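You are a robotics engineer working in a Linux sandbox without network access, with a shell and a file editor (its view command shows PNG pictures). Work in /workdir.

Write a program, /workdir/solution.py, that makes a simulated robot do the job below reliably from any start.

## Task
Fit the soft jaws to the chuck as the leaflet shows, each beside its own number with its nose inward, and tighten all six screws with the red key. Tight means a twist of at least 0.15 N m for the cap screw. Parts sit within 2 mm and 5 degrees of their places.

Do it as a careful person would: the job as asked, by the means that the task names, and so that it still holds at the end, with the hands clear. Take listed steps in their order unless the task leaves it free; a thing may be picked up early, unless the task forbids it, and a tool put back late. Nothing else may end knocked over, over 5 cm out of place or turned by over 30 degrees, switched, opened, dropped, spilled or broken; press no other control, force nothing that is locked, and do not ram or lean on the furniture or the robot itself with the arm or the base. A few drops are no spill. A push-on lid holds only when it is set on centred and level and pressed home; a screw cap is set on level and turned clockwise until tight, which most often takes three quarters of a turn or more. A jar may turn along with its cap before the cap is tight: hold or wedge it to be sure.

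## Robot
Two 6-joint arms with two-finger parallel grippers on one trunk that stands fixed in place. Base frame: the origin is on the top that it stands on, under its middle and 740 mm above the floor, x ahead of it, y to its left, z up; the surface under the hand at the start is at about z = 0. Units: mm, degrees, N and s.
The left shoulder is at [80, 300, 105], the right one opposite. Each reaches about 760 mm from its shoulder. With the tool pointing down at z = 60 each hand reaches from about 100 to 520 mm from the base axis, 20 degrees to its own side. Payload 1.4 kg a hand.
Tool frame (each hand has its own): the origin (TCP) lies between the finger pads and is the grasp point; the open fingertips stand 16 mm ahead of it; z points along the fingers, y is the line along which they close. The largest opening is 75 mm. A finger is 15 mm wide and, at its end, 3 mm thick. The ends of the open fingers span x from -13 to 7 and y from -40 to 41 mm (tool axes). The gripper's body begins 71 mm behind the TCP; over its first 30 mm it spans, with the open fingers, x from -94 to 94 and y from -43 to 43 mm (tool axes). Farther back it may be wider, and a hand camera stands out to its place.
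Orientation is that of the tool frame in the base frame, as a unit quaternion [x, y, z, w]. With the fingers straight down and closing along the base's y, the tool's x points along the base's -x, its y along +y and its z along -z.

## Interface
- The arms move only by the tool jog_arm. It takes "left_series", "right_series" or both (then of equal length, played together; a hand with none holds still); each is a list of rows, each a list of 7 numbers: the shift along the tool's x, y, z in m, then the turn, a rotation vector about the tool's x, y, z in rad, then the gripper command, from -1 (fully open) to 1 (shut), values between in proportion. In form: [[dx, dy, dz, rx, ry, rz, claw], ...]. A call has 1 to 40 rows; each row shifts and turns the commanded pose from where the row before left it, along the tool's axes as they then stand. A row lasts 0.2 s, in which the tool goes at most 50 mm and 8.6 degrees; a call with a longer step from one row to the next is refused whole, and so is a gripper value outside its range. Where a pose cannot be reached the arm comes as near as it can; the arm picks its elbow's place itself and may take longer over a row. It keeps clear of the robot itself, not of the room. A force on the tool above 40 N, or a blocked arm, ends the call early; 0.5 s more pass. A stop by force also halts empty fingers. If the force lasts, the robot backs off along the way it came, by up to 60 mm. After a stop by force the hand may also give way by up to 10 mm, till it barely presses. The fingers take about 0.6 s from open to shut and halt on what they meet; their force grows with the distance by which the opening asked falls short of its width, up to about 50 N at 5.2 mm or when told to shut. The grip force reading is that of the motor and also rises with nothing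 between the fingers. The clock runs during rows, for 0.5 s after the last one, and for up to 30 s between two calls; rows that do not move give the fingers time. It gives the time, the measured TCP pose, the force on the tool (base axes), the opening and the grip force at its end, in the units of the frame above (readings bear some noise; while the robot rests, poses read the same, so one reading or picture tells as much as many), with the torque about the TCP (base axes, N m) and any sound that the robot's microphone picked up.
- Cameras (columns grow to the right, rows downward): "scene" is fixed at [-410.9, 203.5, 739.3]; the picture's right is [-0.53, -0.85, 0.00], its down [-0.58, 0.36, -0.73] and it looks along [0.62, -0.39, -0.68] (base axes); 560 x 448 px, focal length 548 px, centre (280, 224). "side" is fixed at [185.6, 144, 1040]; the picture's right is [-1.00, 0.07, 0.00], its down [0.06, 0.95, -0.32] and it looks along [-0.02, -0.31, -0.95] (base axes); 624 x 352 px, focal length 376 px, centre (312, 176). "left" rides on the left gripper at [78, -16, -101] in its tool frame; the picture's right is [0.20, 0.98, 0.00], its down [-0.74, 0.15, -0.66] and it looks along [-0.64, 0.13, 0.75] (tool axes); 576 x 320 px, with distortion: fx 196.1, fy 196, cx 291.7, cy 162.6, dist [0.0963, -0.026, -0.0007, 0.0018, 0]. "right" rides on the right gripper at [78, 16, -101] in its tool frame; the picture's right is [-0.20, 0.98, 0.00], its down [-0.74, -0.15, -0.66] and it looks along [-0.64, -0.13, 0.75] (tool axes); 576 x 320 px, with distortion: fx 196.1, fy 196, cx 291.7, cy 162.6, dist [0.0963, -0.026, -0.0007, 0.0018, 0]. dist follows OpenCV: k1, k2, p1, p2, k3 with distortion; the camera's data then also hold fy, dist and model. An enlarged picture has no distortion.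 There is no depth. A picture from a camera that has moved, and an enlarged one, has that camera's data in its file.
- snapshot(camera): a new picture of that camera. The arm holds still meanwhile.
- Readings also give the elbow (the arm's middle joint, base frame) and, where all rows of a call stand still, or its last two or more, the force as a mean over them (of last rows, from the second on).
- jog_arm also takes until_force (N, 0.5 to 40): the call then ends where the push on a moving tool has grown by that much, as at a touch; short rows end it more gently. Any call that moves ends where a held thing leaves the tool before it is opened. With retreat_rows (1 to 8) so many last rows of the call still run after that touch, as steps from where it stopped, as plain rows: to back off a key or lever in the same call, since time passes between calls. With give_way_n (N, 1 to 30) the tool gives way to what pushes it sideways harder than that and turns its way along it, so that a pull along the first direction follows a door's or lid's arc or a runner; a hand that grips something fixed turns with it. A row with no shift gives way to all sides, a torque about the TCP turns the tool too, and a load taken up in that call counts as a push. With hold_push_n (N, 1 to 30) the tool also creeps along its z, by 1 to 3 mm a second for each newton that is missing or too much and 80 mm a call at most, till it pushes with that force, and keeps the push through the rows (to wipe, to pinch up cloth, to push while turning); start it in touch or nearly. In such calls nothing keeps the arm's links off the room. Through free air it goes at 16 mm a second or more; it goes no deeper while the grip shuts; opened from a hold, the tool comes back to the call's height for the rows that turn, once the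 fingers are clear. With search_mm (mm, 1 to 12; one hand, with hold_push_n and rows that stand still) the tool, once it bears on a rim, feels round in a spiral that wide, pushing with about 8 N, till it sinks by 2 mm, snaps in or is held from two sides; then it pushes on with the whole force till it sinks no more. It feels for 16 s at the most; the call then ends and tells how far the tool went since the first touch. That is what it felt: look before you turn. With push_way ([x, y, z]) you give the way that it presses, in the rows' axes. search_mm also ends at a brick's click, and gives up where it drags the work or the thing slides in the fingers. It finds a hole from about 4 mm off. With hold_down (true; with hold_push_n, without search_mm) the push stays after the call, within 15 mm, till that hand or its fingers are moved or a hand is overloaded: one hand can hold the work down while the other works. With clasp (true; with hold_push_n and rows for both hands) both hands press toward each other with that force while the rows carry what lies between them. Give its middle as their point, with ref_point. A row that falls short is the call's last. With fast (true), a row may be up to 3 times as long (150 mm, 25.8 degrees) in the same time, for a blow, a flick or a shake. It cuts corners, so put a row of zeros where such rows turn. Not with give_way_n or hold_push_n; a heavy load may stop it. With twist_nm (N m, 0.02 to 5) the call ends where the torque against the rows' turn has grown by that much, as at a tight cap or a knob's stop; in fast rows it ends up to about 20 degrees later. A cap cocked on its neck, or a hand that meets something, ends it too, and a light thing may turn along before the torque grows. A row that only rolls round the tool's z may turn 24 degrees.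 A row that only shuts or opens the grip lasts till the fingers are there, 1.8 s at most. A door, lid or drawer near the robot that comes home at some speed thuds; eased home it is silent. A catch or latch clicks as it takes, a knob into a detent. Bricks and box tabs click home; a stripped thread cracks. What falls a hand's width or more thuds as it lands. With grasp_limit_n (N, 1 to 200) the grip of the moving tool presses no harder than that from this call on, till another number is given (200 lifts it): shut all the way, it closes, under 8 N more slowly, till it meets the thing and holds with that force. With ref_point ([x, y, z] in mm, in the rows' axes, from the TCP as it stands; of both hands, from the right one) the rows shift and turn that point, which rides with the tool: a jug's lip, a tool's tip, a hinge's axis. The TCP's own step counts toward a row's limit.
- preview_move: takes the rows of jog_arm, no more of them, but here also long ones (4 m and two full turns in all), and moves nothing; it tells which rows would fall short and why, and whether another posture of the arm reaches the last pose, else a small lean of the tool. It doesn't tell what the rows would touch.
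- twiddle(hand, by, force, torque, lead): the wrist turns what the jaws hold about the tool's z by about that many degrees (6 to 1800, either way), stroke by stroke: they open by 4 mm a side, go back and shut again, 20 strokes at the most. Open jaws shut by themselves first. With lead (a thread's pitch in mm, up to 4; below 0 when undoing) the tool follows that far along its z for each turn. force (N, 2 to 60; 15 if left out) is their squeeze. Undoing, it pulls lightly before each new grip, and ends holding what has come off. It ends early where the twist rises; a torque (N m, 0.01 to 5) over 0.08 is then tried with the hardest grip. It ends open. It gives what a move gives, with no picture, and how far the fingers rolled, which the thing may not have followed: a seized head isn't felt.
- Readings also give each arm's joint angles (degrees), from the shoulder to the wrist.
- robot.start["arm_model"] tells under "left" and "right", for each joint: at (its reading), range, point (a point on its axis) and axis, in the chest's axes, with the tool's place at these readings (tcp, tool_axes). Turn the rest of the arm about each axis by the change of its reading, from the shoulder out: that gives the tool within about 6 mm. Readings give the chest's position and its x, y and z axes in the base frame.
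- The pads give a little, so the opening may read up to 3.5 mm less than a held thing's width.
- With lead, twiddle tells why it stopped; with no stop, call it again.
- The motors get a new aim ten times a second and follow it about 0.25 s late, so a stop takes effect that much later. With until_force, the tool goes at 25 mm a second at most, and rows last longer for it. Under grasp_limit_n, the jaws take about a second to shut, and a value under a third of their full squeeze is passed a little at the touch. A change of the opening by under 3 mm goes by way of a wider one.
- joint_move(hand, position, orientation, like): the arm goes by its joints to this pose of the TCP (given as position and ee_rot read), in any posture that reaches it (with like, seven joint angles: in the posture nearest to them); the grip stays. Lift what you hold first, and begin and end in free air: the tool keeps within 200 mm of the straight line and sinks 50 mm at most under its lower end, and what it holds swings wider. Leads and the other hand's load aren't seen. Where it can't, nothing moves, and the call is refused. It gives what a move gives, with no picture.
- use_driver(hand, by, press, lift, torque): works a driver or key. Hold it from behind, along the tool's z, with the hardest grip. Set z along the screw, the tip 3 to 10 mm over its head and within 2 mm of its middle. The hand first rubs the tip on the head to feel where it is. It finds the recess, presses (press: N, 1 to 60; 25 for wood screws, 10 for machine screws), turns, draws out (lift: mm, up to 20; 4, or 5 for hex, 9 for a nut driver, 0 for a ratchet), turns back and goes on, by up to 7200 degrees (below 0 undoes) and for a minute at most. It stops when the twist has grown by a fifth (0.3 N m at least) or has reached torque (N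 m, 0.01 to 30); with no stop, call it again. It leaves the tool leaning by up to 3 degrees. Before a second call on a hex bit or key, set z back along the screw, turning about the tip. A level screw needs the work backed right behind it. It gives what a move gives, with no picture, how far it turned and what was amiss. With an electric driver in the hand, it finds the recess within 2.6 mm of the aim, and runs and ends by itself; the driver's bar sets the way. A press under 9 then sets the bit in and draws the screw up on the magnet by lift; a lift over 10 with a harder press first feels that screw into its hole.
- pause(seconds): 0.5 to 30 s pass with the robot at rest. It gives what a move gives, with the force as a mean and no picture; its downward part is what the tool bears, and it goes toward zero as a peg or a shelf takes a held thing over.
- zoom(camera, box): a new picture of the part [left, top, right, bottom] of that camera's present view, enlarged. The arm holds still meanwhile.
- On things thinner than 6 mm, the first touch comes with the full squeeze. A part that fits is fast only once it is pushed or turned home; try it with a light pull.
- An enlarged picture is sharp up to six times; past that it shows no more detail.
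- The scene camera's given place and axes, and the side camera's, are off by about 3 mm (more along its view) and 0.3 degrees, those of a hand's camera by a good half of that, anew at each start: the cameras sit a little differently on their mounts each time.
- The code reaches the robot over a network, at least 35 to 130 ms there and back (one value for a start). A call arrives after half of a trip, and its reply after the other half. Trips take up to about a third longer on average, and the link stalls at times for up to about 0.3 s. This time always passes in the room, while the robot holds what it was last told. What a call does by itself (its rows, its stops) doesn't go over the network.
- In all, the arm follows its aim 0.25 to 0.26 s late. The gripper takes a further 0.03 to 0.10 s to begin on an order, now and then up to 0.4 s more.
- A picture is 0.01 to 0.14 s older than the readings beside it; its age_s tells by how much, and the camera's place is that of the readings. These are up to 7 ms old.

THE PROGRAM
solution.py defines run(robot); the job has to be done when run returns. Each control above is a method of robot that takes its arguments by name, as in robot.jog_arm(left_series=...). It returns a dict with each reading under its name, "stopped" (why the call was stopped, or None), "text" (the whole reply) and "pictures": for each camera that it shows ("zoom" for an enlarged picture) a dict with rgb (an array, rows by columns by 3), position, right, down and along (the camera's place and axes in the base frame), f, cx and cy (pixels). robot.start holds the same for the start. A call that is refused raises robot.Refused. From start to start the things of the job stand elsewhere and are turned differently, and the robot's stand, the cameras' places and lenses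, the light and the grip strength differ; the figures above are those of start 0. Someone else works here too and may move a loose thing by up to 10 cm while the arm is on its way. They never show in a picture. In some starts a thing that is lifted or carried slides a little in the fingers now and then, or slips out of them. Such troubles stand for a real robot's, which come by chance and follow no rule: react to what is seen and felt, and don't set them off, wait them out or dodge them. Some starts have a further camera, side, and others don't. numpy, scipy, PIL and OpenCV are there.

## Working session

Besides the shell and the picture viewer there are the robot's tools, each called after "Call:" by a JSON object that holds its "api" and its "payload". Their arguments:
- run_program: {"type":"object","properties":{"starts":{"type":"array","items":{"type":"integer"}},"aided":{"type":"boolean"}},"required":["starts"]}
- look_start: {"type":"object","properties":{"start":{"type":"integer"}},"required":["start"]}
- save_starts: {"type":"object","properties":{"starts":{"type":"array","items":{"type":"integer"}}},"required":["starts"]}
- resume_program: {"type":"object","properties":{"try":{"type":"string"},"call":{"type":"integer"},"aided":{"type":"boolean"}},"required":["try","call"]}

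Start 0 reads:
time: 0.0
left_position: [306.0, 297.3, 178.4]
left_ee_rot: [0.004, 0.969, -0.002, 0.247]
left_ft_force: [-0.5, -0.3, 0.0]
left_moment: [0.0, -0.03, -0.01]
left_finger_gap: 75.0
left_grip_force: 0.2
left_joint angles: [0.6, -21.2, 0.0, 111.3, 61.3, 89.9, 0.1]
left_elbow: [-16.0, 301.0, 350.9]
right_position: [398.3, -296.3, 105.8]
right_ee_rot: [-0.001, 1.0, 0.003, -0.004]
right_ft_force: [-0.8, 0.6, 0.0]
right_moment: [0.0, 0.04, 0.0]
right_finger_gap: 75.0
right_grip_force: 0.1
right_joint angles: [0.4, 25.2, 0.0, 78.2, 77.2, 89.7, 0.4]
right_elbow: [192.0, -299.1, 344.0]
chest position: [0.2, 0.1, 105.0]
chest axes: [[1.0, 0.0, 0.0], [0.0, 1.0, 0.0], [0.0, 0.0, 1.0]]
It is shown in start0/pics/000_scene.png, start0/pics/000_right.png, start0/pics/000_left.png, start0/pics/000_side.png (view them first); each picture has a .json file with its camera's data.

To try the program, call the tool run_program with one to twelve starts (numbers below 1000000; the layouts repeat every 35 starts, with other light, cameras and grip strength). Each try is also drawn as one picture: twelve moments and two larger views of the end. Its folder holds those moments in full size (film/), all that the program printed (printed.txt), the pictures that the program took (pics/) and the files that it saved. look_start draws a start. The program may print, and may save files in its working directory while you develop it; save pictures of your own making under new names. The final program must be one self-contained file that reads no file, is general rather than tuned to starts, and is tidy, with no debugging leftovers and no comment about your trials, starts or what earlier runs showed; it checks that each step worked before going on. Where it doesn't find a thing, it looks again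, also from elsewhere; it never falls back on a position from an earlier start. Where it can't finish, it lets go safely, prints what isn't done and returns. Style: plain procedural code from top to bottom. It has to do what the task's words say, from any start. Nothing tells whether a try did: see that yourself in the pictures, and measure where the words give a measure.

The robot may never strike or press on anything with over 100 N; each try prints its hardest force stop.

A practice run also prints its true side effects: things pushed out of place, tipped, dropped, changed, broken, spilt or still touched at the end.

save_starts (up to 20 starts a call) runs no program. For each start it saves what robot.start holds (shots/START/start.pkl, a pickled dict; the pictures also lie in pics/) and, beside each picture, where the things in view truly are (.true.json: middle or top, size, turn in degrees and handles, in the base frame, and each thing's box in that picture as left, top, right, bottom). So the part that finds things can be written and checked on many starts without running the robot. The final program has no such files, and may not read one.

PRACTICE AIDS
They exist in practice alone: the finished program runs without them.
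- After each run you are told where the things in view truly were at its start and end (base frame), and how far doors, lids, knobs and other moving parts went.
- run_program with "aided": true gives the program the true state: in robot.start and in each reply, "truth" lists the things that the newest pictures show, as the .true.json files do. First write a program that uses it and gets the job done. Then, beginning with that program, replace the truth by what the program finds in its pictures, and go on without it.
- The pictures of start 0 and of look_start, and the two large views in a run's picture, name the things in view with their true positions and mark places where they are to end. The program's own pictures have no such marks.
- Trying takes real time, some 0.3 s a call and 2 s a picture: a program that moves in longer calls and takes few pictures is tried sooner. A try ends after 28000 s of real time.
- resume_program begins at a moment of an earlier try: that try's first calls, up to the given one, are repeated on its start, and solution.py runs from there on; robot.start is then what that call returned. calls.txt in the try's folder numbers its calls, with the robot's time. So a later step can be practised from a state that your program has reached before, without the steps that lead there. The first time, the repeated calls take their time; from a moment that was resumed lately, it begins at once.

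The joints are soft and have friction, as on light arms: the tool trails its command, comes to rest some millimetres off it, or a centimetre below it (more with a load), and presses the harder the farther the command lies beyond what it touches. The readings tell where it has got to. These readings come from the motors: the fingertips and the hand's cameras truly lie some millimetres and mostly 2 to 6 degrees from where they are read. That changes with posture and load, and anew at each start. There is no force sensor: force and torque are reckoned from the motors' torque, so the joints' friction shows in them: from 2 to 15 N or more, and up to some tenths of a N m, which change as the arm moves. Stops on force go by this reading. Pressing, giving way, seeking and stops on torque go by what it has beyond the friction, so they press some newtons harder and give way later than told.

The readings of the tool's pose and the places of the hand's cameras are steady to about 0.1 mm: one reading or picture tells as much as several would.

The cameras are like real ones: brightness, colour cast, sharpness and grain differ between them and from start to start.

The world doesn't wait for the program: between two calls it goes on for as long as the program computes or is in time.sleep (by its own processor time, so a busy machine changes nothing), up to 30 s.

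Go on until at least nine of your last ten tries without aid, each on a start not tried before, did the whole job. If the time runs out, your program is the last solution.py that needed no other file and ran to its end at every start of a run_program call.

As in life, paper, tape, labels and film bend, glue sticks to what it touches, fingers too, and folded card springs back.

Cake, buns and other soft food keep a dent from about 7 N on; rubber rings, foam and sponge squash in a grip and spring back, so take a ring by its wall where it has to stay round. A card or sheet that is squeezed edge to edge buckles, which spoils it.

```bash
cd /workdir; ls -laR . | head -50; cat start0/pics/*.json; nproc; free -g; python3 -V; pip list 2>/dev/null | head -50
```

```text
.:
total 16
drwxr-xr-x  4 agent agent 4096 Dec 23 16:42 .
drwxr-xr-x 22 root  root  4096 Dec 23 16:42 ..
drwxr-xr-x  2 agent agent 4096 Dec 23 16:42 pics
drwxr-xr-x  3 agent agent 4096 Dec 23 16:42 start0

./pics:
total 8
drwxr-xr-x 2 agent agent 4096 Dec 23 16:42 .
drwxr-xr-x 4 agent agent 4096 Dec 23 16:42 ..

./start0:
total 12
drwxr-xr-x 3 agent agent 4096 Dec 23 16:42 .
drwxr-xr-x 4 agent agent 4096 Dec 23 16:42 ..
drwxr-xr-x 2 agent agent 4096 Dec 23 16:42 pics

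./start0/pics:
total 1168
drwxr-xr-x 2 agent agent   4096 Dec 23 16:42 .
drwxr-xr-x 3 agent agent   4096 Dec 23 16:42 ..
-rw-r--r-- 1 agent agent    272 Jan  1  1970 000_left.json
-rw-r--r-- 1 agent agent 231988 Jan  1  1970 000_left.png
-rw-r--r-- 1 agent agent    274 Jan  1  1970 000_right.json
-rw-r--r-- 1 agent agent 254147 Jan  1  1970 000_right.png
-rw-r--r-- 1 agent agent    197 Jan  1  1970 000_scene.json
-rw-r--r-- 1 agent agent 366827 Jan  1  1970 000_scene.png
-rw-r--r-- 1 agent agent    195 Jan  1  1970 000_side.json
-rw-r--r-- 1 agent agent 307343 Jan  1  1970 000_side.png
{"position": [189.0, 283.3, 230.1], "right": [-0.1675, 0.981, -0.098], "down": [0.3358, 0.1501, 0.9299], "along": [0.9269, 0.1227, -0.3546], "f": 196.1, "cx": 291.7, "cy": 162.6, "fy": 196.0, "dist": [0.0963, -0.026, -0.0007, 0.0018, 0], "model": "radial", "age_s": 0.139}{"position": [322.6, -280.3, 206.6], "right": [0.2031, 0.9792, 0.0039], "down": [0.7446, -0.157, 0.6487], "along": [0.6359, -0.1289, -0.7609], "f": 196.1, "cx": 291.7, "cy": 162.6, "fy": 196.0, "dist": [0.0963, -0.026, -0.0007, 0.0018, 0], "model": "radial", "age_s": 0.106}{"position": [-410.9, 203.5, 739.3], "right": [-0.5311, -0.8473, 0.0], "down": [-0.5768, 0.3615, -0.7326], "along": [0.6207, -0.3891, -0.6807], "f": 548.5, "cx": 280.0, "cy": 224.0, "age_s": 0.136}{"position": [185.6, 144.0, 1040.0], "right": [-0.9979, 0.065, 0.0], "down": [0.0617, 0.9469, -0.3156], "along": [-0.0205, -0.3149, -0.9489], "f": 376.0, "cx": 312.0, "cy": 176.0, "age_s": 0.135}2
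               total        used        free      shared  buff/cache   available
Mem:               3           0           3           0           0           3
Swap:              0           0           0
Python 3.13.15
```

View /workdir/start0/pics/000_scene.png

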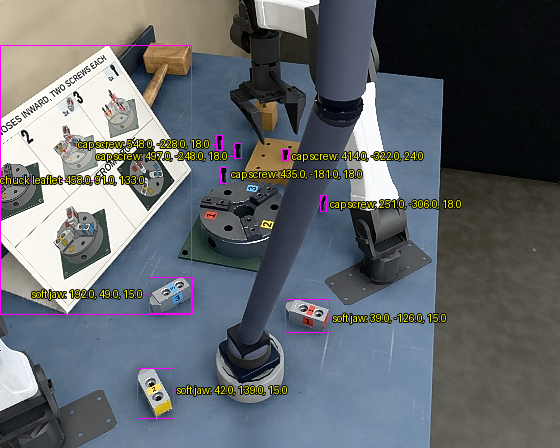

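View /workdir/start0/pics/000_right.png

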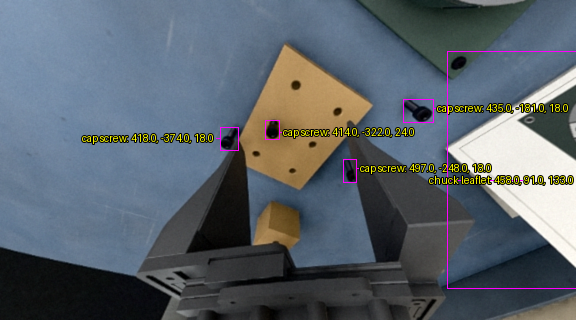

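View /workdir/start0/pics/000_left.png

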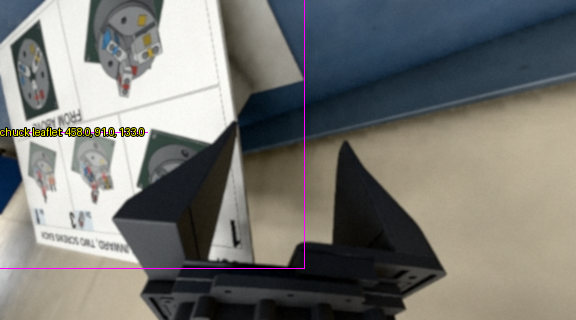

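View /workdir/start0/pics/000_side.png

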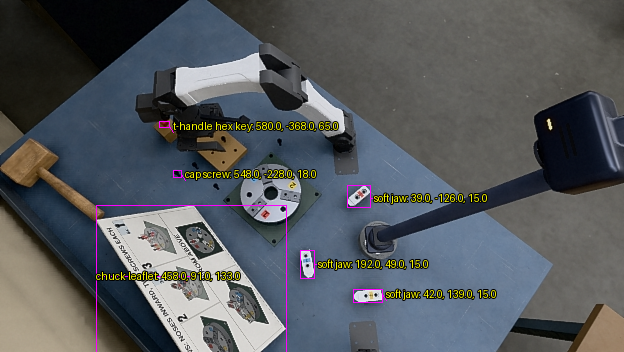

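Call:
{"api": "save_starts", "payload": {"starts": [0,1,2,3,4,5,6,7,8,9,10,11,12,13,14,15,16,17,18,19]}}

```text
shots/0: start.pkl, pics/000_scene.true.json, pics/000_right.true.json, pics/000_left.true.json, pics/000_side.true.json
shots/1: start.pkl, pics/000_scene.true.json, pics/000_right.true.json, pics/000_left.true.json, pics/000_side.true.json
shots/2: start.pkl, pics/000_scene.true.json, pics/000_right.true.json, pics/000_left.true.json, pics/000_side.true.json
shots/3: start.pkl, pics/000_scene.true.json, pics/000_right.true.json, pics/000_left.true.json, pics/000_side.true.json
shots/4: start.pkl, pics/000_scene.true.json, pics/000_right.true.json, pics/000_left.true.json, pics/000_side.true.json
shots/5: start.pkl, pics/000_scene.true.json, pics/000_right.true.json, pics/000_left.true.json, pics/000_side.true.json
shots/6: start.pkl, pics/000_scene.true.json, pics/000_right.true.json, pics/000_left.true.json, pics/000_side.true.json
shots/7: start.pkl, pics/000_scene.true.json, pics/000_right.true.json, pics/000_left.true.json, pics/000_side.true.json
shots/8: start.pkl, pics/000_scene.true.json, pics/000_right.true.json, pics/000_left.true.json, pics/000_side.true.json
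shots/9: start.pkl, pics/000_scene.true.json, pics/000_right.true.json, pics/000_left.true.json, pics/000_side.true.json
shots/10: start.pkl, pics/000_scene.true.json, pics/000_right.true.json, pics/000_left.true.json, pics/000_side.true.json
shots/11: start.pkl, pics/000_scene.true.json, pics/000_right.true.json, pics/000_left.true.json, pics/000_side.true.json
shots/12: start.pkl, pics/000_scene.true.json, pics/000_right.true.json, pics/000_left.true.json, pics/000_side.true.json
shots/13: start.pkl, pics/000_scene.true.json, pics/000_right.true.json, pics/000_left.true.json, pics/000_side.true.json
shots/14: start.pkl, pics/000_scene.true.json, pics/000_right.true.json, pics/000_left.true.json, pics/000_side.true.json
shots/15: start.pkl, pics/000_scene.true.json, pics/000_right.true.json, pics/000_left.true.json, pics/000_side.true.json
shots/16: start.pkl, pics/000_scene.true.json, pics/000_right.true.json, pics/000_left.true.json, pics/000_side.true.json
shots/17: start.pkl, pics/000_scene.true.json, pics/000_right.true.json, pics/000_left.true.json, pics/000_side.true.json
shots/18: start.pkl, pics/000_scene.true.json, pics/000_right.true.json, pics/000_left.true.json, pics/000_side.true.json
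shots/19: start.pkl, pics/000_scene.true.json, pics/000_right.true.json, pics/000_left.true.json, pics/000_side.true.json
```

Call:
{"api": "look_start", "payload": {"start": 1}}

```text
time: 0.0
left_position: [296.8, 243.4, 135.0]
left_ee_rot: [0.001, 1.0, -0.002, -0.007]
left_ft_force: [-0.5, -0.7, 0.1]
left_moment: [-0.01, -0.05, -0.01]
left_finger_gap: 75.1
left_grip_force: 0.1
left_joint angles: [11.2, 3.8, 0.0, 98.5, 78.4, 89.7, 11.2]
left_elbow: [96.9, 293.1, 368.1]
right_position: [395.6, -296.7, 122.3]
right_ee_rot: [0.0, 1.0, 0.002, -0.014]
right_ft_force: [-0.3, 0.2, 0.5]
right_moment: [0.02, -0.01, 0.04]
right_finger_gap: 75.1
right_grip_force: 0.0
right_joint angles: [0.4, 25.8, 0.0, 73.7, 82.1, 89.8, 0.4]
right_elbow: [195.2, -299.0, 343.1]
chest position: [-0.1, -0.2, 105.0]
chest axes: [[1.0, 0.0, 0.0], [0.0, 1.0, 0.0], [0.0, 0.0, 1.0]]
pictures: runs/002_start1/pics/000_scene.png, runs/002_start1/pics/000_right.png, runs/002_start1/pics/000_left.png, runs/002_start1/pics/000_side.png
```

Call:
{"api": "save_starts", "payload": {"starts": [20,21,22,23,24,25,26,27,28,29,30,31,32,33,34]}}

```text
shots/20: start.pkl, pics/000_scene.true.json, pics/000_right.true.json, pics/000_left.true.json, pics/000_side.true.json
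shots/21: start.pkl, pics/000_scene.true.json, pics/000_right.true.json, pics/000_left.true.json, pics/000_side.true.json
shots/22: start.pkl, pics/000_scene.true.json, pics/000_right.true.json, pics/000_left.true.json, pics/000_side.true.json
shots/23: start.pkl, pics/000_scene.true.json, pics/000_right.true.json, pics/000_left.true.json, pics/000_side.true.json
shots/24: start.pkl, pics/000_scene.true.json, pics/000_right.true.json, pics/000_left.true.json, pics/000_side.true.json
shots/25: start.pkl, pics/000_scene.true.json, pics/000_right.true.json, pics/000_left.true.json, pics/000_side.true.json
shots/26: start.pkl, pics/000_scene.true.json, pics/000_right.true.json, pics/000_left.true.json, pics/000_side.true.json
shots/27: start.pkl, pics/000_scene.true.json, pics/000_right.true.json, pics/000_left.true.json, pics/000_side.true.json
shots/28: start.pkl, pics/000_scene.true.json, pics/000_right.true.json, pics/000_left.true.json, pics/000_side.true.json
shots/29: start.pkl, pics/000_scene.true.json, pics/000_right.true.json, pics/000_left.true.json, pics/000_side.true.json
shots/30: start.pkl, pics/000_scene.true.json, pics/000_right.true.json, pics/000_left.true.json, pics/000_side.true.json
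shots/31: start.pkl, pics/000_scene.true.json, pics/000_right.true.json, pics/000_left.true.json, pics/000_side.true.json
shots/32: start.pkl, pics/000_scene.true.json, pics/000_right.true.json, pics/000_left.true.json, pics/000_side.true.json
shots/33: start.pkl, pics/000_scene.true.json, pics/000_right.true.json, pics/000_left.true.json, pics/000_side.true.json
shots/34: start.pkl, pics/000_scene.true.json, pics/000_right.true.json, pics/000_left.true.json, pics/000_side.true.json
```

```bash
cd /workdir; ls shots/0 shots/0/pics; cat shots/0/pics/000_side.true.json; echo; cat shots/0/pics/000_scene.true.json; python3 -c "
import pickle
d=pickle.load(open('shots/0/start.pkl','rb'))
for k,v in d.items():
    if k!='pictures': print(k,':',v)
print({k:{a:(b if a!='rgb' else b.shape) for a,b in v.items()} for k,v in d['pictures'].items()})
"; python3 -c "
import numpy, scipy, cv2, PIL; print(numpy.__version__, scipy.__version__, cv2.__version__, PIL.__version__)"; python3 -c "import matplotlib"; python3 -c "import torch";  python3 -c "import sklearn"; which gcc g++ cc
```

```text
shots/0:
pics
start.pkl

shots/0/pics:
000_left.json
000_left.png
000_left.true.json
000_right.json
000_right.png
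000_right.true.json
000_scene.json
000_scene.png
000_scene.true.json
000_side.json
000_side.png
000_side.true.json
{"time_s": 0.0, "things": [{"name": "soft jaw", "centre": [39.0, -126.0, 15.0], "size": [69.0, 26.0, 30.0], "yaw": -144.0, "tilt": 0, "foot_top_z": [0.0, 30.0], "box": [347, 185, 370, 207]}, {"name": "soft jaw", "centre": [42.0, 139.0, 15.0], "size": [69.0, 26.0, 30.0], "yaw": -179.0, "tilt": 0, "foot_top_z": [0.0, 30.0], "box": [353, 289, 382, 302]}, {"name": "soft jaw", "centre": [192.0, 49.0, 15.0], "size": [69.0, 26.0, 30.0], "yaw": -83.0, "tilt": 0, "foot_top_z": [0.0, 30.0], "box": [300, 250, 314, 278]}, {"name": "cap screw", "centre": [251.0, -306.0, 18.0], "size": [13.0, 13.0, 35.0], "yaw": 11.0, "tilt": 0, "foot_top_z": [0.0, 35.0]}, {"name": "cap screw", "centre": [414.0, -322.0, 24.0], "size": [13.0, 13.0, 35.0], "yaw": 45.0, "tilt": 0, "foot_top_z": [6.0, 41.0]}, {"name": "cap screw", "centre": [418.0, -374.0, 18.0], "size": [13.0, 13.0, 35.0], "yaw": 105.0, "tilt": 0, "foot_top_z": [0.0, 35.0]}, {"name": "cap screw", "centre": [435.0, -181.0, 18.0], "size": [13.0, 13.0, 35.0], "yaw": -167.0, "tilt": 0, "foot_top_z": [0.0, 35.0]}, {"name": "cap screw", "centre": [497.0, -248.0, 18.0], "size": [13.0, 13.0, 35.0], "yaw": 69.0, "tilt": 0, "foot_top_z": [0.0, 35.0]}, {"name": "cap screw", "centre": [548.0, -228.0, 18.0], "size": [13.0, 13.0, 35.0], "yaw": 71.0, "tilt": 0, "foot_top_z": [0.0, 35.0], "box": [173, 170, 181, 177]}, {"name": "t-handle hex key", "centre": [580.0, -368.0, 65.0], "size": [80.0, 18.0, 110.0], "yaw": -45.0, "tilt": 0, "foot_top_z": [10.0, 120.0], "box": [159, 121, 169, 127]}, {"name": "chuck leaflet", "centre": [458.0, 91.0, 133.0], "size": [420.0, 193.0, 265.0], "yaw": -54.0, "tilt": 0, "foot_top_z": [0.0, 265.0], "box": [96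, 205, 286, 352]}]}
{"time_s": 0.0, "things": [{"name": "soft jaw", "centre": [39.0, -126.0, 15.0], "size": [69.0, 26.0, 30.0], "yaw": -144.0, "tilt": 0, "foot_top_z": [0.0, 30.0], "box": [285, 299, 329, 332]}, {"name": "soft jaw", "centre": [42.0, 139.0, 15.0], "size": [69.0, 26.0, 30.0], "yaw": -179.0, "tilt": 0, "foot_top_z": [0.0, 30.0], "box": [137, 368, 173, 418]}, {"name": "soft jaw", "centre": [192.0, 49.0, 15.0], "size": [69.0, 26.0, 30.0], "yaw": -83.0, "tilt": 0, "foot_top_z": [0.0, 30.0], "box": [149, 277, 192, 313]}, {"name": "cap screw", "centre": [251.0, -306.0, 18.0], "size": [13.0, 13.0, 35.0], "yaw": 11.0, "tilt": 0, "foot_top_z": [0.0, 35.0], "box": [320, 195, 326, 211]}, {"name": "cap screw", "centre": [414.0, -322.0, 24.0], "size": [13.0, 13.0, 35.0], "yaw": 45.0, "tilt": 0, "foot_top_z": [6.0, 41.0], "box": [282, 149, 288, 160]}, {"name": "cap screw", "centre": [418.0, -374.0, 18.0], "size": [13.0, 13.0, 35.0], "yaw": 105.0, "tilt": 0, "foot_top_z": [0.0, 35.0]}, {"name": "cap screw", "centre": [435.0, -181.0, 18.0], "size": [13.0, 13.0, 35.0], "yaw": -167.0, "tilt": 0, "foot_top_z": [0.0, 35.0], "box": [220, 167, 227, 183]}, {"name": "cap screw", "centre": [497.0, -248.0, 18.0], "size": [13.0, 13.0, 35.0], "yaw": 69.0, "tilt": 0, "foot_top_z": [0.0, 35.0], "box": [234, 143, 241, 158]}, {"name": "cap screw", "centre": [548.0, -228.0, 18.0], "size": [13.0, 13.0, 35.0], "yaw": 71.0, "tilt": 0, "foot_top_z": [0.0, 35.0], "box": [216, 135, 222, 150]}, {"name": "t-handle hex key", "centre": [580.0, -368.0, 65.0], "size": [80.0, 18.0, 110.0], "yaw": -45.0, "tilt": 0, "foot_top_z": [10.0, 120.0]}, {"name": "chuck leaflet", "centre": [458.0, 91.0, 133.0], "size": [420.0, 193.0, 265.0], "yaw": -54.0, "tilt": 0, "foot_top_z": [0.0, 265.0], "box": [0, 45, 191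, 314]}]}stopped : None
text : time: 0.0
left_position: [306.0, 297.3, 178.4]
left_ee_rot: [0.004, 0.969, -0.002, 0.247]
left_ft_force: [-0.5, -0.3, 0.0]
left_moment: [0.0, -0.03, -0.01]
left_finger_gap: 75.0
left_grip_force: 0.2
left_joint angles: [0.6, -21.2, 0.0, 111.3, 61.3, 89.9, 0.1]
left_elbow: [-16.0, 301.0, 350.9]
right_position: [398.3, -296.3, 105.8]
right_ee_rot: [-0.001, 1.0, 0.003, -0.004]
right_ft_force: [-0.8, 0.6, 0.0]
right_moment: [0.0, 0.04, 0.0]
right_finger_gap: 75.0
right_grip_force: 0.1
right_joint angles: [0.4, 25.2, 0.0, 78.2, 77.2, 89.7, 0.4]
right_elbow: [192.0, -299.1, 344.0]
chest position: [0.2, 0.1, 105.0]
chest axes: [[1.0, 0.0, 0.0], [0.0, 1.0, 0.0], [0.0, 0.0, 1.0]]
time : 0.0
left_position : [306.0, 297.3, 178.4]
left_ee_rot : [0.004, 0.969, -0.002, 0.247]
left_ft_force : [-0.5, -0.3, 0.0]
left_moment : [0.0, -0.03, -0.01]
left_finger_gap : 75.0
left_grip_force : 0.2
left_joint angles : [0.6, -21.2, 0.0, 111.3, 61.3, 89.9, 0.1]
left_elbow : [-16.0, 301.0, 350.9]
right_position : [398.3, -296.3, 105.8]
right_ee_rot : [-0.001, 1.0, 0.003, -0.004]
right_ft_force : [-0.8, 0.6, 0.0]
right_moment : [0.0, 0.04, 0.0]
right_finger_gap : 75.0
right_grip_force : 0.1
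right_joint angles : [0.4, 25.2, 0.0, 78.2, 77.2, 89.7, 0.4]
right_elbow : [192.0, -299.1, 344.0]
chest position : [0.2, 0.1, 105.0]
chest axes : [[1.0, 0.0, 0.0], [0.0, 1.0, 0.0], [0.0, 0.0, 1.0]]
arm_model : {'left': {'at': [0.59, -21.21, 0.0, 111.33, 61.3, 89.91, 0.08], 'range': [[-148.0, 173.0], [-88.0, 118.0], [0.0, 0.0], [2.0, 175.0], [-88.0, 88.0], [2.0, 178.0], [-118.0, 118.0]], 'point': [[60.0, 300.0, -40.9], [80.0, 299.8, 0.0], [80.0, 299.8, 0.0], [-15.5, 300.8, 246.2], [229.6, 298.2, 305.6], [299.7, 297.5, 259.5], [281.9, 297.7, 209.6]], 'axis': [[0.0, 0.0, -1.0], [0.0103, 0.9999, 0.0], [0.0, 0.0, 0.0], [0.0103, 0.9999, 0.0], [0.0103, 0.9999, 0.0], [0.8782, -0.009, 0.4783], [-0.4782, 0.0064, 0.8782]], 'slides': [False, False, False, False, False, False, False], 'tcp': [305.9, 297.2, 73.6], 'tool_axes': [[-0.8782, 0.0077, -0.4783], [0.0098, 1.0, -0.002], [0.4782, -0.0064, -0.8782]]}, 'right': {'at': [0.43, 25.2, 0.0, 78.16, 77.17, 89.71, 0.36], 'range': [[-148.0, 173.0], [-88.0, 118.0], [0.0, 0.0], [2.0, 175.0], [-88.0, 88.0], [2.0, 178.0], [-118.0, 118.0]], 'point': [[60.0, -300.0, -40.9], [80.0, -299.8, 0.0], [80.0, -299.8, 0.0], [192.4, -299.0, 238.9], [444.6, -297.1, 240.7], [483.4, -296.8, 166.3], [443.6, -296.9, 131.4]], 'axis': [[0.0, 0.0, 1.0], [-0.0075, 1.0, 0.0], [0.0, 0.0, 0.0], [-0.0075, 1.0, 0.0], [-0.0075, 1.0, 0.0], [-0.9999, -0.0075, 0.0093], [-0.0093, 0.005, -0.9999]], 'slides': [False, False, False, False, False, False, False], 'tcp': [398.4, -296.3, 0.8], 'tool_axes': [[-1.0, -0.0013, 0.0093], [-0.0013, 1.0, 0.005], [-0.0093, 0.005, -0.9999]]}}
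{'scene': {'position': array([-410.9,  203.5,  739.3]), 'right': array([-0.5311, -0.8473,  0.    ]), 'down': array([-0.5768,  0.3615, -0.7326]), 'along': array([ 0.6207, -0.3891, -0.6807]), 'f': 548.5, 'cx': 280.0, 'cy': 224.0, 'age_s': 0.136, 'rgb': (448, 560, 3)}, 'right': {'position': array([ 322.6, -280.3,  206.6]), 'right': array([0.2031, 0.9792, 0.0039]), 'down': array([ 0.7446, -0.157 ,  0.6487]), 'along': array([ 0.6359, -0.1289, -0.7609]), 'f': 196.1, 'cx': 291.7, 'cy': 162.6, 'fy': 196.0, 'dist': array([ 0.0963, -0.026 , -0.0007,  0.0018,  0.    ]), 'model': 'radial', 'age_s': 0.106, 'rgb': (320, 576, 3)}, 'left': {'position': array([189. , 283.3, 230.1]), 'right': array([-0.1675,  0.981 , -0.098 ]), 'down': array([0.3358, 0.1501, 0.9299]), 'along': array([ 0.9269,  0.1227, -0.3546]), 'f': 196.1, 'cx': 291.7, 'cy': 162.6, 'fy': 196.0, 'dist': array([ 0.0963, -0.026 , -0.0007,  0.0018,  0.    ]), 'model': 'radial', 'age_s': 0.139, 'rgb': (320, 576, 3)}, 'side': {'position': array([ 185.6,  144. , 1040. ]), 'right': array([-0.9979,  0.065 ,  0.    ]), 'down': array([ 0.0617,  0.9469, -0.3156]), 'along': array([-0.0205, -0.3149, -0.9489]), 'f': 376.0, 'cx': 312.0, 'cy': 176.0, 'age_s': 0.135, 'rgb': (352, 624, 3)}}
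2.3.5 1.16.1 4.12.0 12.3.0Traceback (most recent call last):
  File "<string>", line 1, in <module>
    import matplotlib
ModuleNotFoundError: No module named 'matplotlib'
Traceback (most recent call last):
  File "<string>", line 1, in <module>
    import torch
ModuleNotFoundError: No module named 'torch'
Traceback (most recent call last):
  File "<string>", line 1, in <module>
    import sklearn
ModuleNotFoundError: No module named 'sklearn'
which: no gcc in (/usr/local/sbin:/usr/local/bin:/usr/sbin:/usr/bin:/sbin:/bin)
which: no g++ in (/usr/local/sbin:/usr/local/bin:/usr/sbin:/usr/bin:/sbin:/bin)
which: no cc in (/usr/local/sbin:/usr/local/bin:/usr/sbin:/usr/bin:/sbin:/bin)
```

```bash
cd /workdir; mkdir -p tmp; cat > tmp/sheet.py <<'E'
import pickle, numpy as np, cv2, json, glob
for cam in ['scene','side']:
    ims=[]
    for s in range(35):
        d=pickle.load(open(f'shots/{s}/start.pkl','rb'))
        if cam not in d['pictures']: print('no',cam,s); continue
        im=d['pictures'][cam]['rgb'][:,:,::-1].copy()
        print(s,cam,im.shape,d['pictures'][cam]['position'],d['pictures'][cam]['f'])
        h,w=im.shape[:2]
        c=np.zeros((480,640,3),np.uint8); sc=min(480/h,640/w); im=cv2.resize(im,None,fx=sc,fy=sc,interpolation=cv2.INTER_AREA); c[:im.shape[0],:im.shape[1]]=im[:480,:640]
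        cv2.putText(c,str(s),(5,25),0,0.9,(0,255,255),2)
        ims.append(c)
    for k in range(0,len(ims),9):
        g=ims[k:k+9]
        while len(g)<9: g.append(np.zeros_like(ims[0]))
        cv2.imwrite(f'tmp/{cam}_{k//9}.jpg',np.vstack([np.hstack(g[i:i+3]) for i in (0,3,6)]))
E
python3 tmp/sheet.py
```

```text
0 scene (448, 560, 3) [-410.9  203.5  739.3] 548.5
1 scene (448, 560, 3) [-412.2 -194.   737.4] 461.0
2 scene (448, 560, 3) [-330.9  218.4  736.1] 591.4
3 scene (448, 560, 3) [ 286.4 -950.1  901.3] 615.4
4 scene (448, 560, 3) [  762.4 -1076.3   971.2] 615.4
5 scene (448, 560, 3) [ 700.3 -819.3  825.5] 507.8
6 scene (448, 560, 3) [-297.   363.   633.2] 615.4
7 scene (448, 560, 3) [  387.2 -1387.3   859.5] 615.4
8 scene (448, 560, 3) [-328.1  165.7  741.7] 604.5
9 scene (448, 560, 3) [-341.9  213.3  776.8] 545.0
10 scene (448, 560, 3) [  199.8 -1196.    927.3] 615.4
11 scene (448, 560, 3) [-1085.2   -88.2  1180.1] 615.4
12 scene (448, 560, 3) [-306.6  178.6  800.5] 615.4
13 scene (448, 560, 3) [ 643.8 -634.4  835.6] 541.3
14 scene (448, 560, 3) [1116.4 -580.6 1027.3] 615.4
15 scene (448, 560, 3) [144.  397.3 891.5] 547.4
16 scene (448, 560, 3) [-195.9  290.5  845.4] 600.6
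17 scene (448, 560, 3) [ 237.6 -973.5  812.3] 615.4
18 scene (448, 560, 3) [ 977.3 -278.   836. ] 561.0
19 scene (448, 560, 3) [-148.9  497.2  720.9] 516.0
20 scene (448, 560, 3) [ 924.2 -303.1  940.6] 579.1
21 scene (448, 560, 3) [ 549.7  612.4 1208.8] 615.4
22 scene (448, 560, 3) [  597.2 -1310.4  1379.2] 615.4
23 scene (448, 560, 3) [-75.5 385.9 847.1] 615.4
24 scene (448, 560, 3) [-1.0675e+03 -4.0000e-01  1.0410e+03] 615.4
25 scene (448, 560, 3) [ 582.8 -828.6  696.4] 566.8
26 scene (448, 560, 3) [-722.6  138.5  874.5] 615.4
27 scene (448, 560, 3) [ 440.1 -806.7  920.2] 586.8
28 scene (448, 560, 3) [ 291.1 -835.5  874.4] 615.4
29 scene (448, 560, 3) [-238.   253.7  778.8] 584.2
30 scene (448, 560, 3) [-419.5  175.4  716.4] 615.4
31 scene (448, 560, 3) [ 961.  -259.   936.1] 578.0
32 scene (448, 560, 3) [-142.2  237.5  858.5] 474.5
33 scene (448, 560, 3) [-277.4  346.4  660. ] 546.4
34 scene (448, 560, 3) [ 588.7 -986.4  766. ] 613.4
0 side (352, 624, 3) [ 185.6  144.  1040. ] 376.0
1 side (352, 624, 3) [ 163.8 -252.4 1066.1] 410.8
2 side (352, 624, 3) [ 306.9 -469.2 1085.5] 387.8
3 side (352, 624, 3) [ 146.5 -341.7 1166.4] 413.4
4 side (352, 624, 3) [ 303.1 -410.8 1086.1] 340.1
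5 side (352, 624, 3) [ 205.4 -473.3 1084.8] 346.7
6 side (352, 624, 3) [-945.6 -251.2 1252.6] 483.6
7 side (352, 624, 3) [ -81.8 -305.4 1097.2] 483.6
8 side (352, 624, 3) [  92.9 -347.1 1083.6] 483.6
9 side (352, 624, 3) [ 303.7  277.  1384.6] 483.6
10 side (352, 624, 3) [  72.1 -403.3 1041.8] 460.6
11 side (352, 624, 3) [  86.7  135.2 1027.4] 372.0
12 side (352, 624, 3) [ -51.9 -555.4 1369.3] 483.6
13 side (352, 624, 3) [  28.9  231.4 1358.4] 476.3
14 side (352, 624, 3) [ 563.2 -976.6 1027.3] 483.6
15 side (352, 624, 3) [ 102.1 -453.2 1398. ] 483.6
16 side (352, 624, 3) [ 534.1 -429.2 1466.3] 483.6
17 side (352, 624, 3) [  60.5 -433.7 1080.3] 483.6
18 side (352, 624, 3) [ 458.5 -635.5  921.1] 361.7
19 side (352, 624, 3) [ -64.1 -121.1  992.9] 416.1
20 side (352, 624, 3) [  62.7 -292.9 1108.5] 479.0
21 side (352, 624, 3) [  12.8 -543.9 1105.9] 301.5
22 side (352, 624, 3) [ 492.8 -196.6 1103.4] 387.8
23 side (352, 624, 3) [  206.9 -1370.    685.4] 483.6
24 side (352, 624, 3) [ 649.3 -336.  1049.4] 464.9
25 side (352, 624, 3) [-616.5  182.9 1026.8] 483.6
26 side (352, 624, 3) [  18.4  -80.1 1043.3] 410.8
27 side (352, 624, 3) [ -21.4 -476.  1404.8] 483.6
28 side (352, 624, 3) [  -1.5 -300.9 1059. ] 483.6
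29 side (352, 624, 3) [ 344.8 -364.5 1472.2] 483.6
30 side (352, 624, 3) [ 510.4  146.4 1071.3] 455.2
31 side (352, 624, 3) [  94.4 -625.5 1398.7] 483.6
32 side (352, 624, 3) [ 624.3 -651.6  858.5] 410.5
33 side (352, 624, 3) [-167.3 -232.5 1322.5] 483.6
34 side (352, 624, 3) [ 205.1 -360.5 1154.4] 388.4
```

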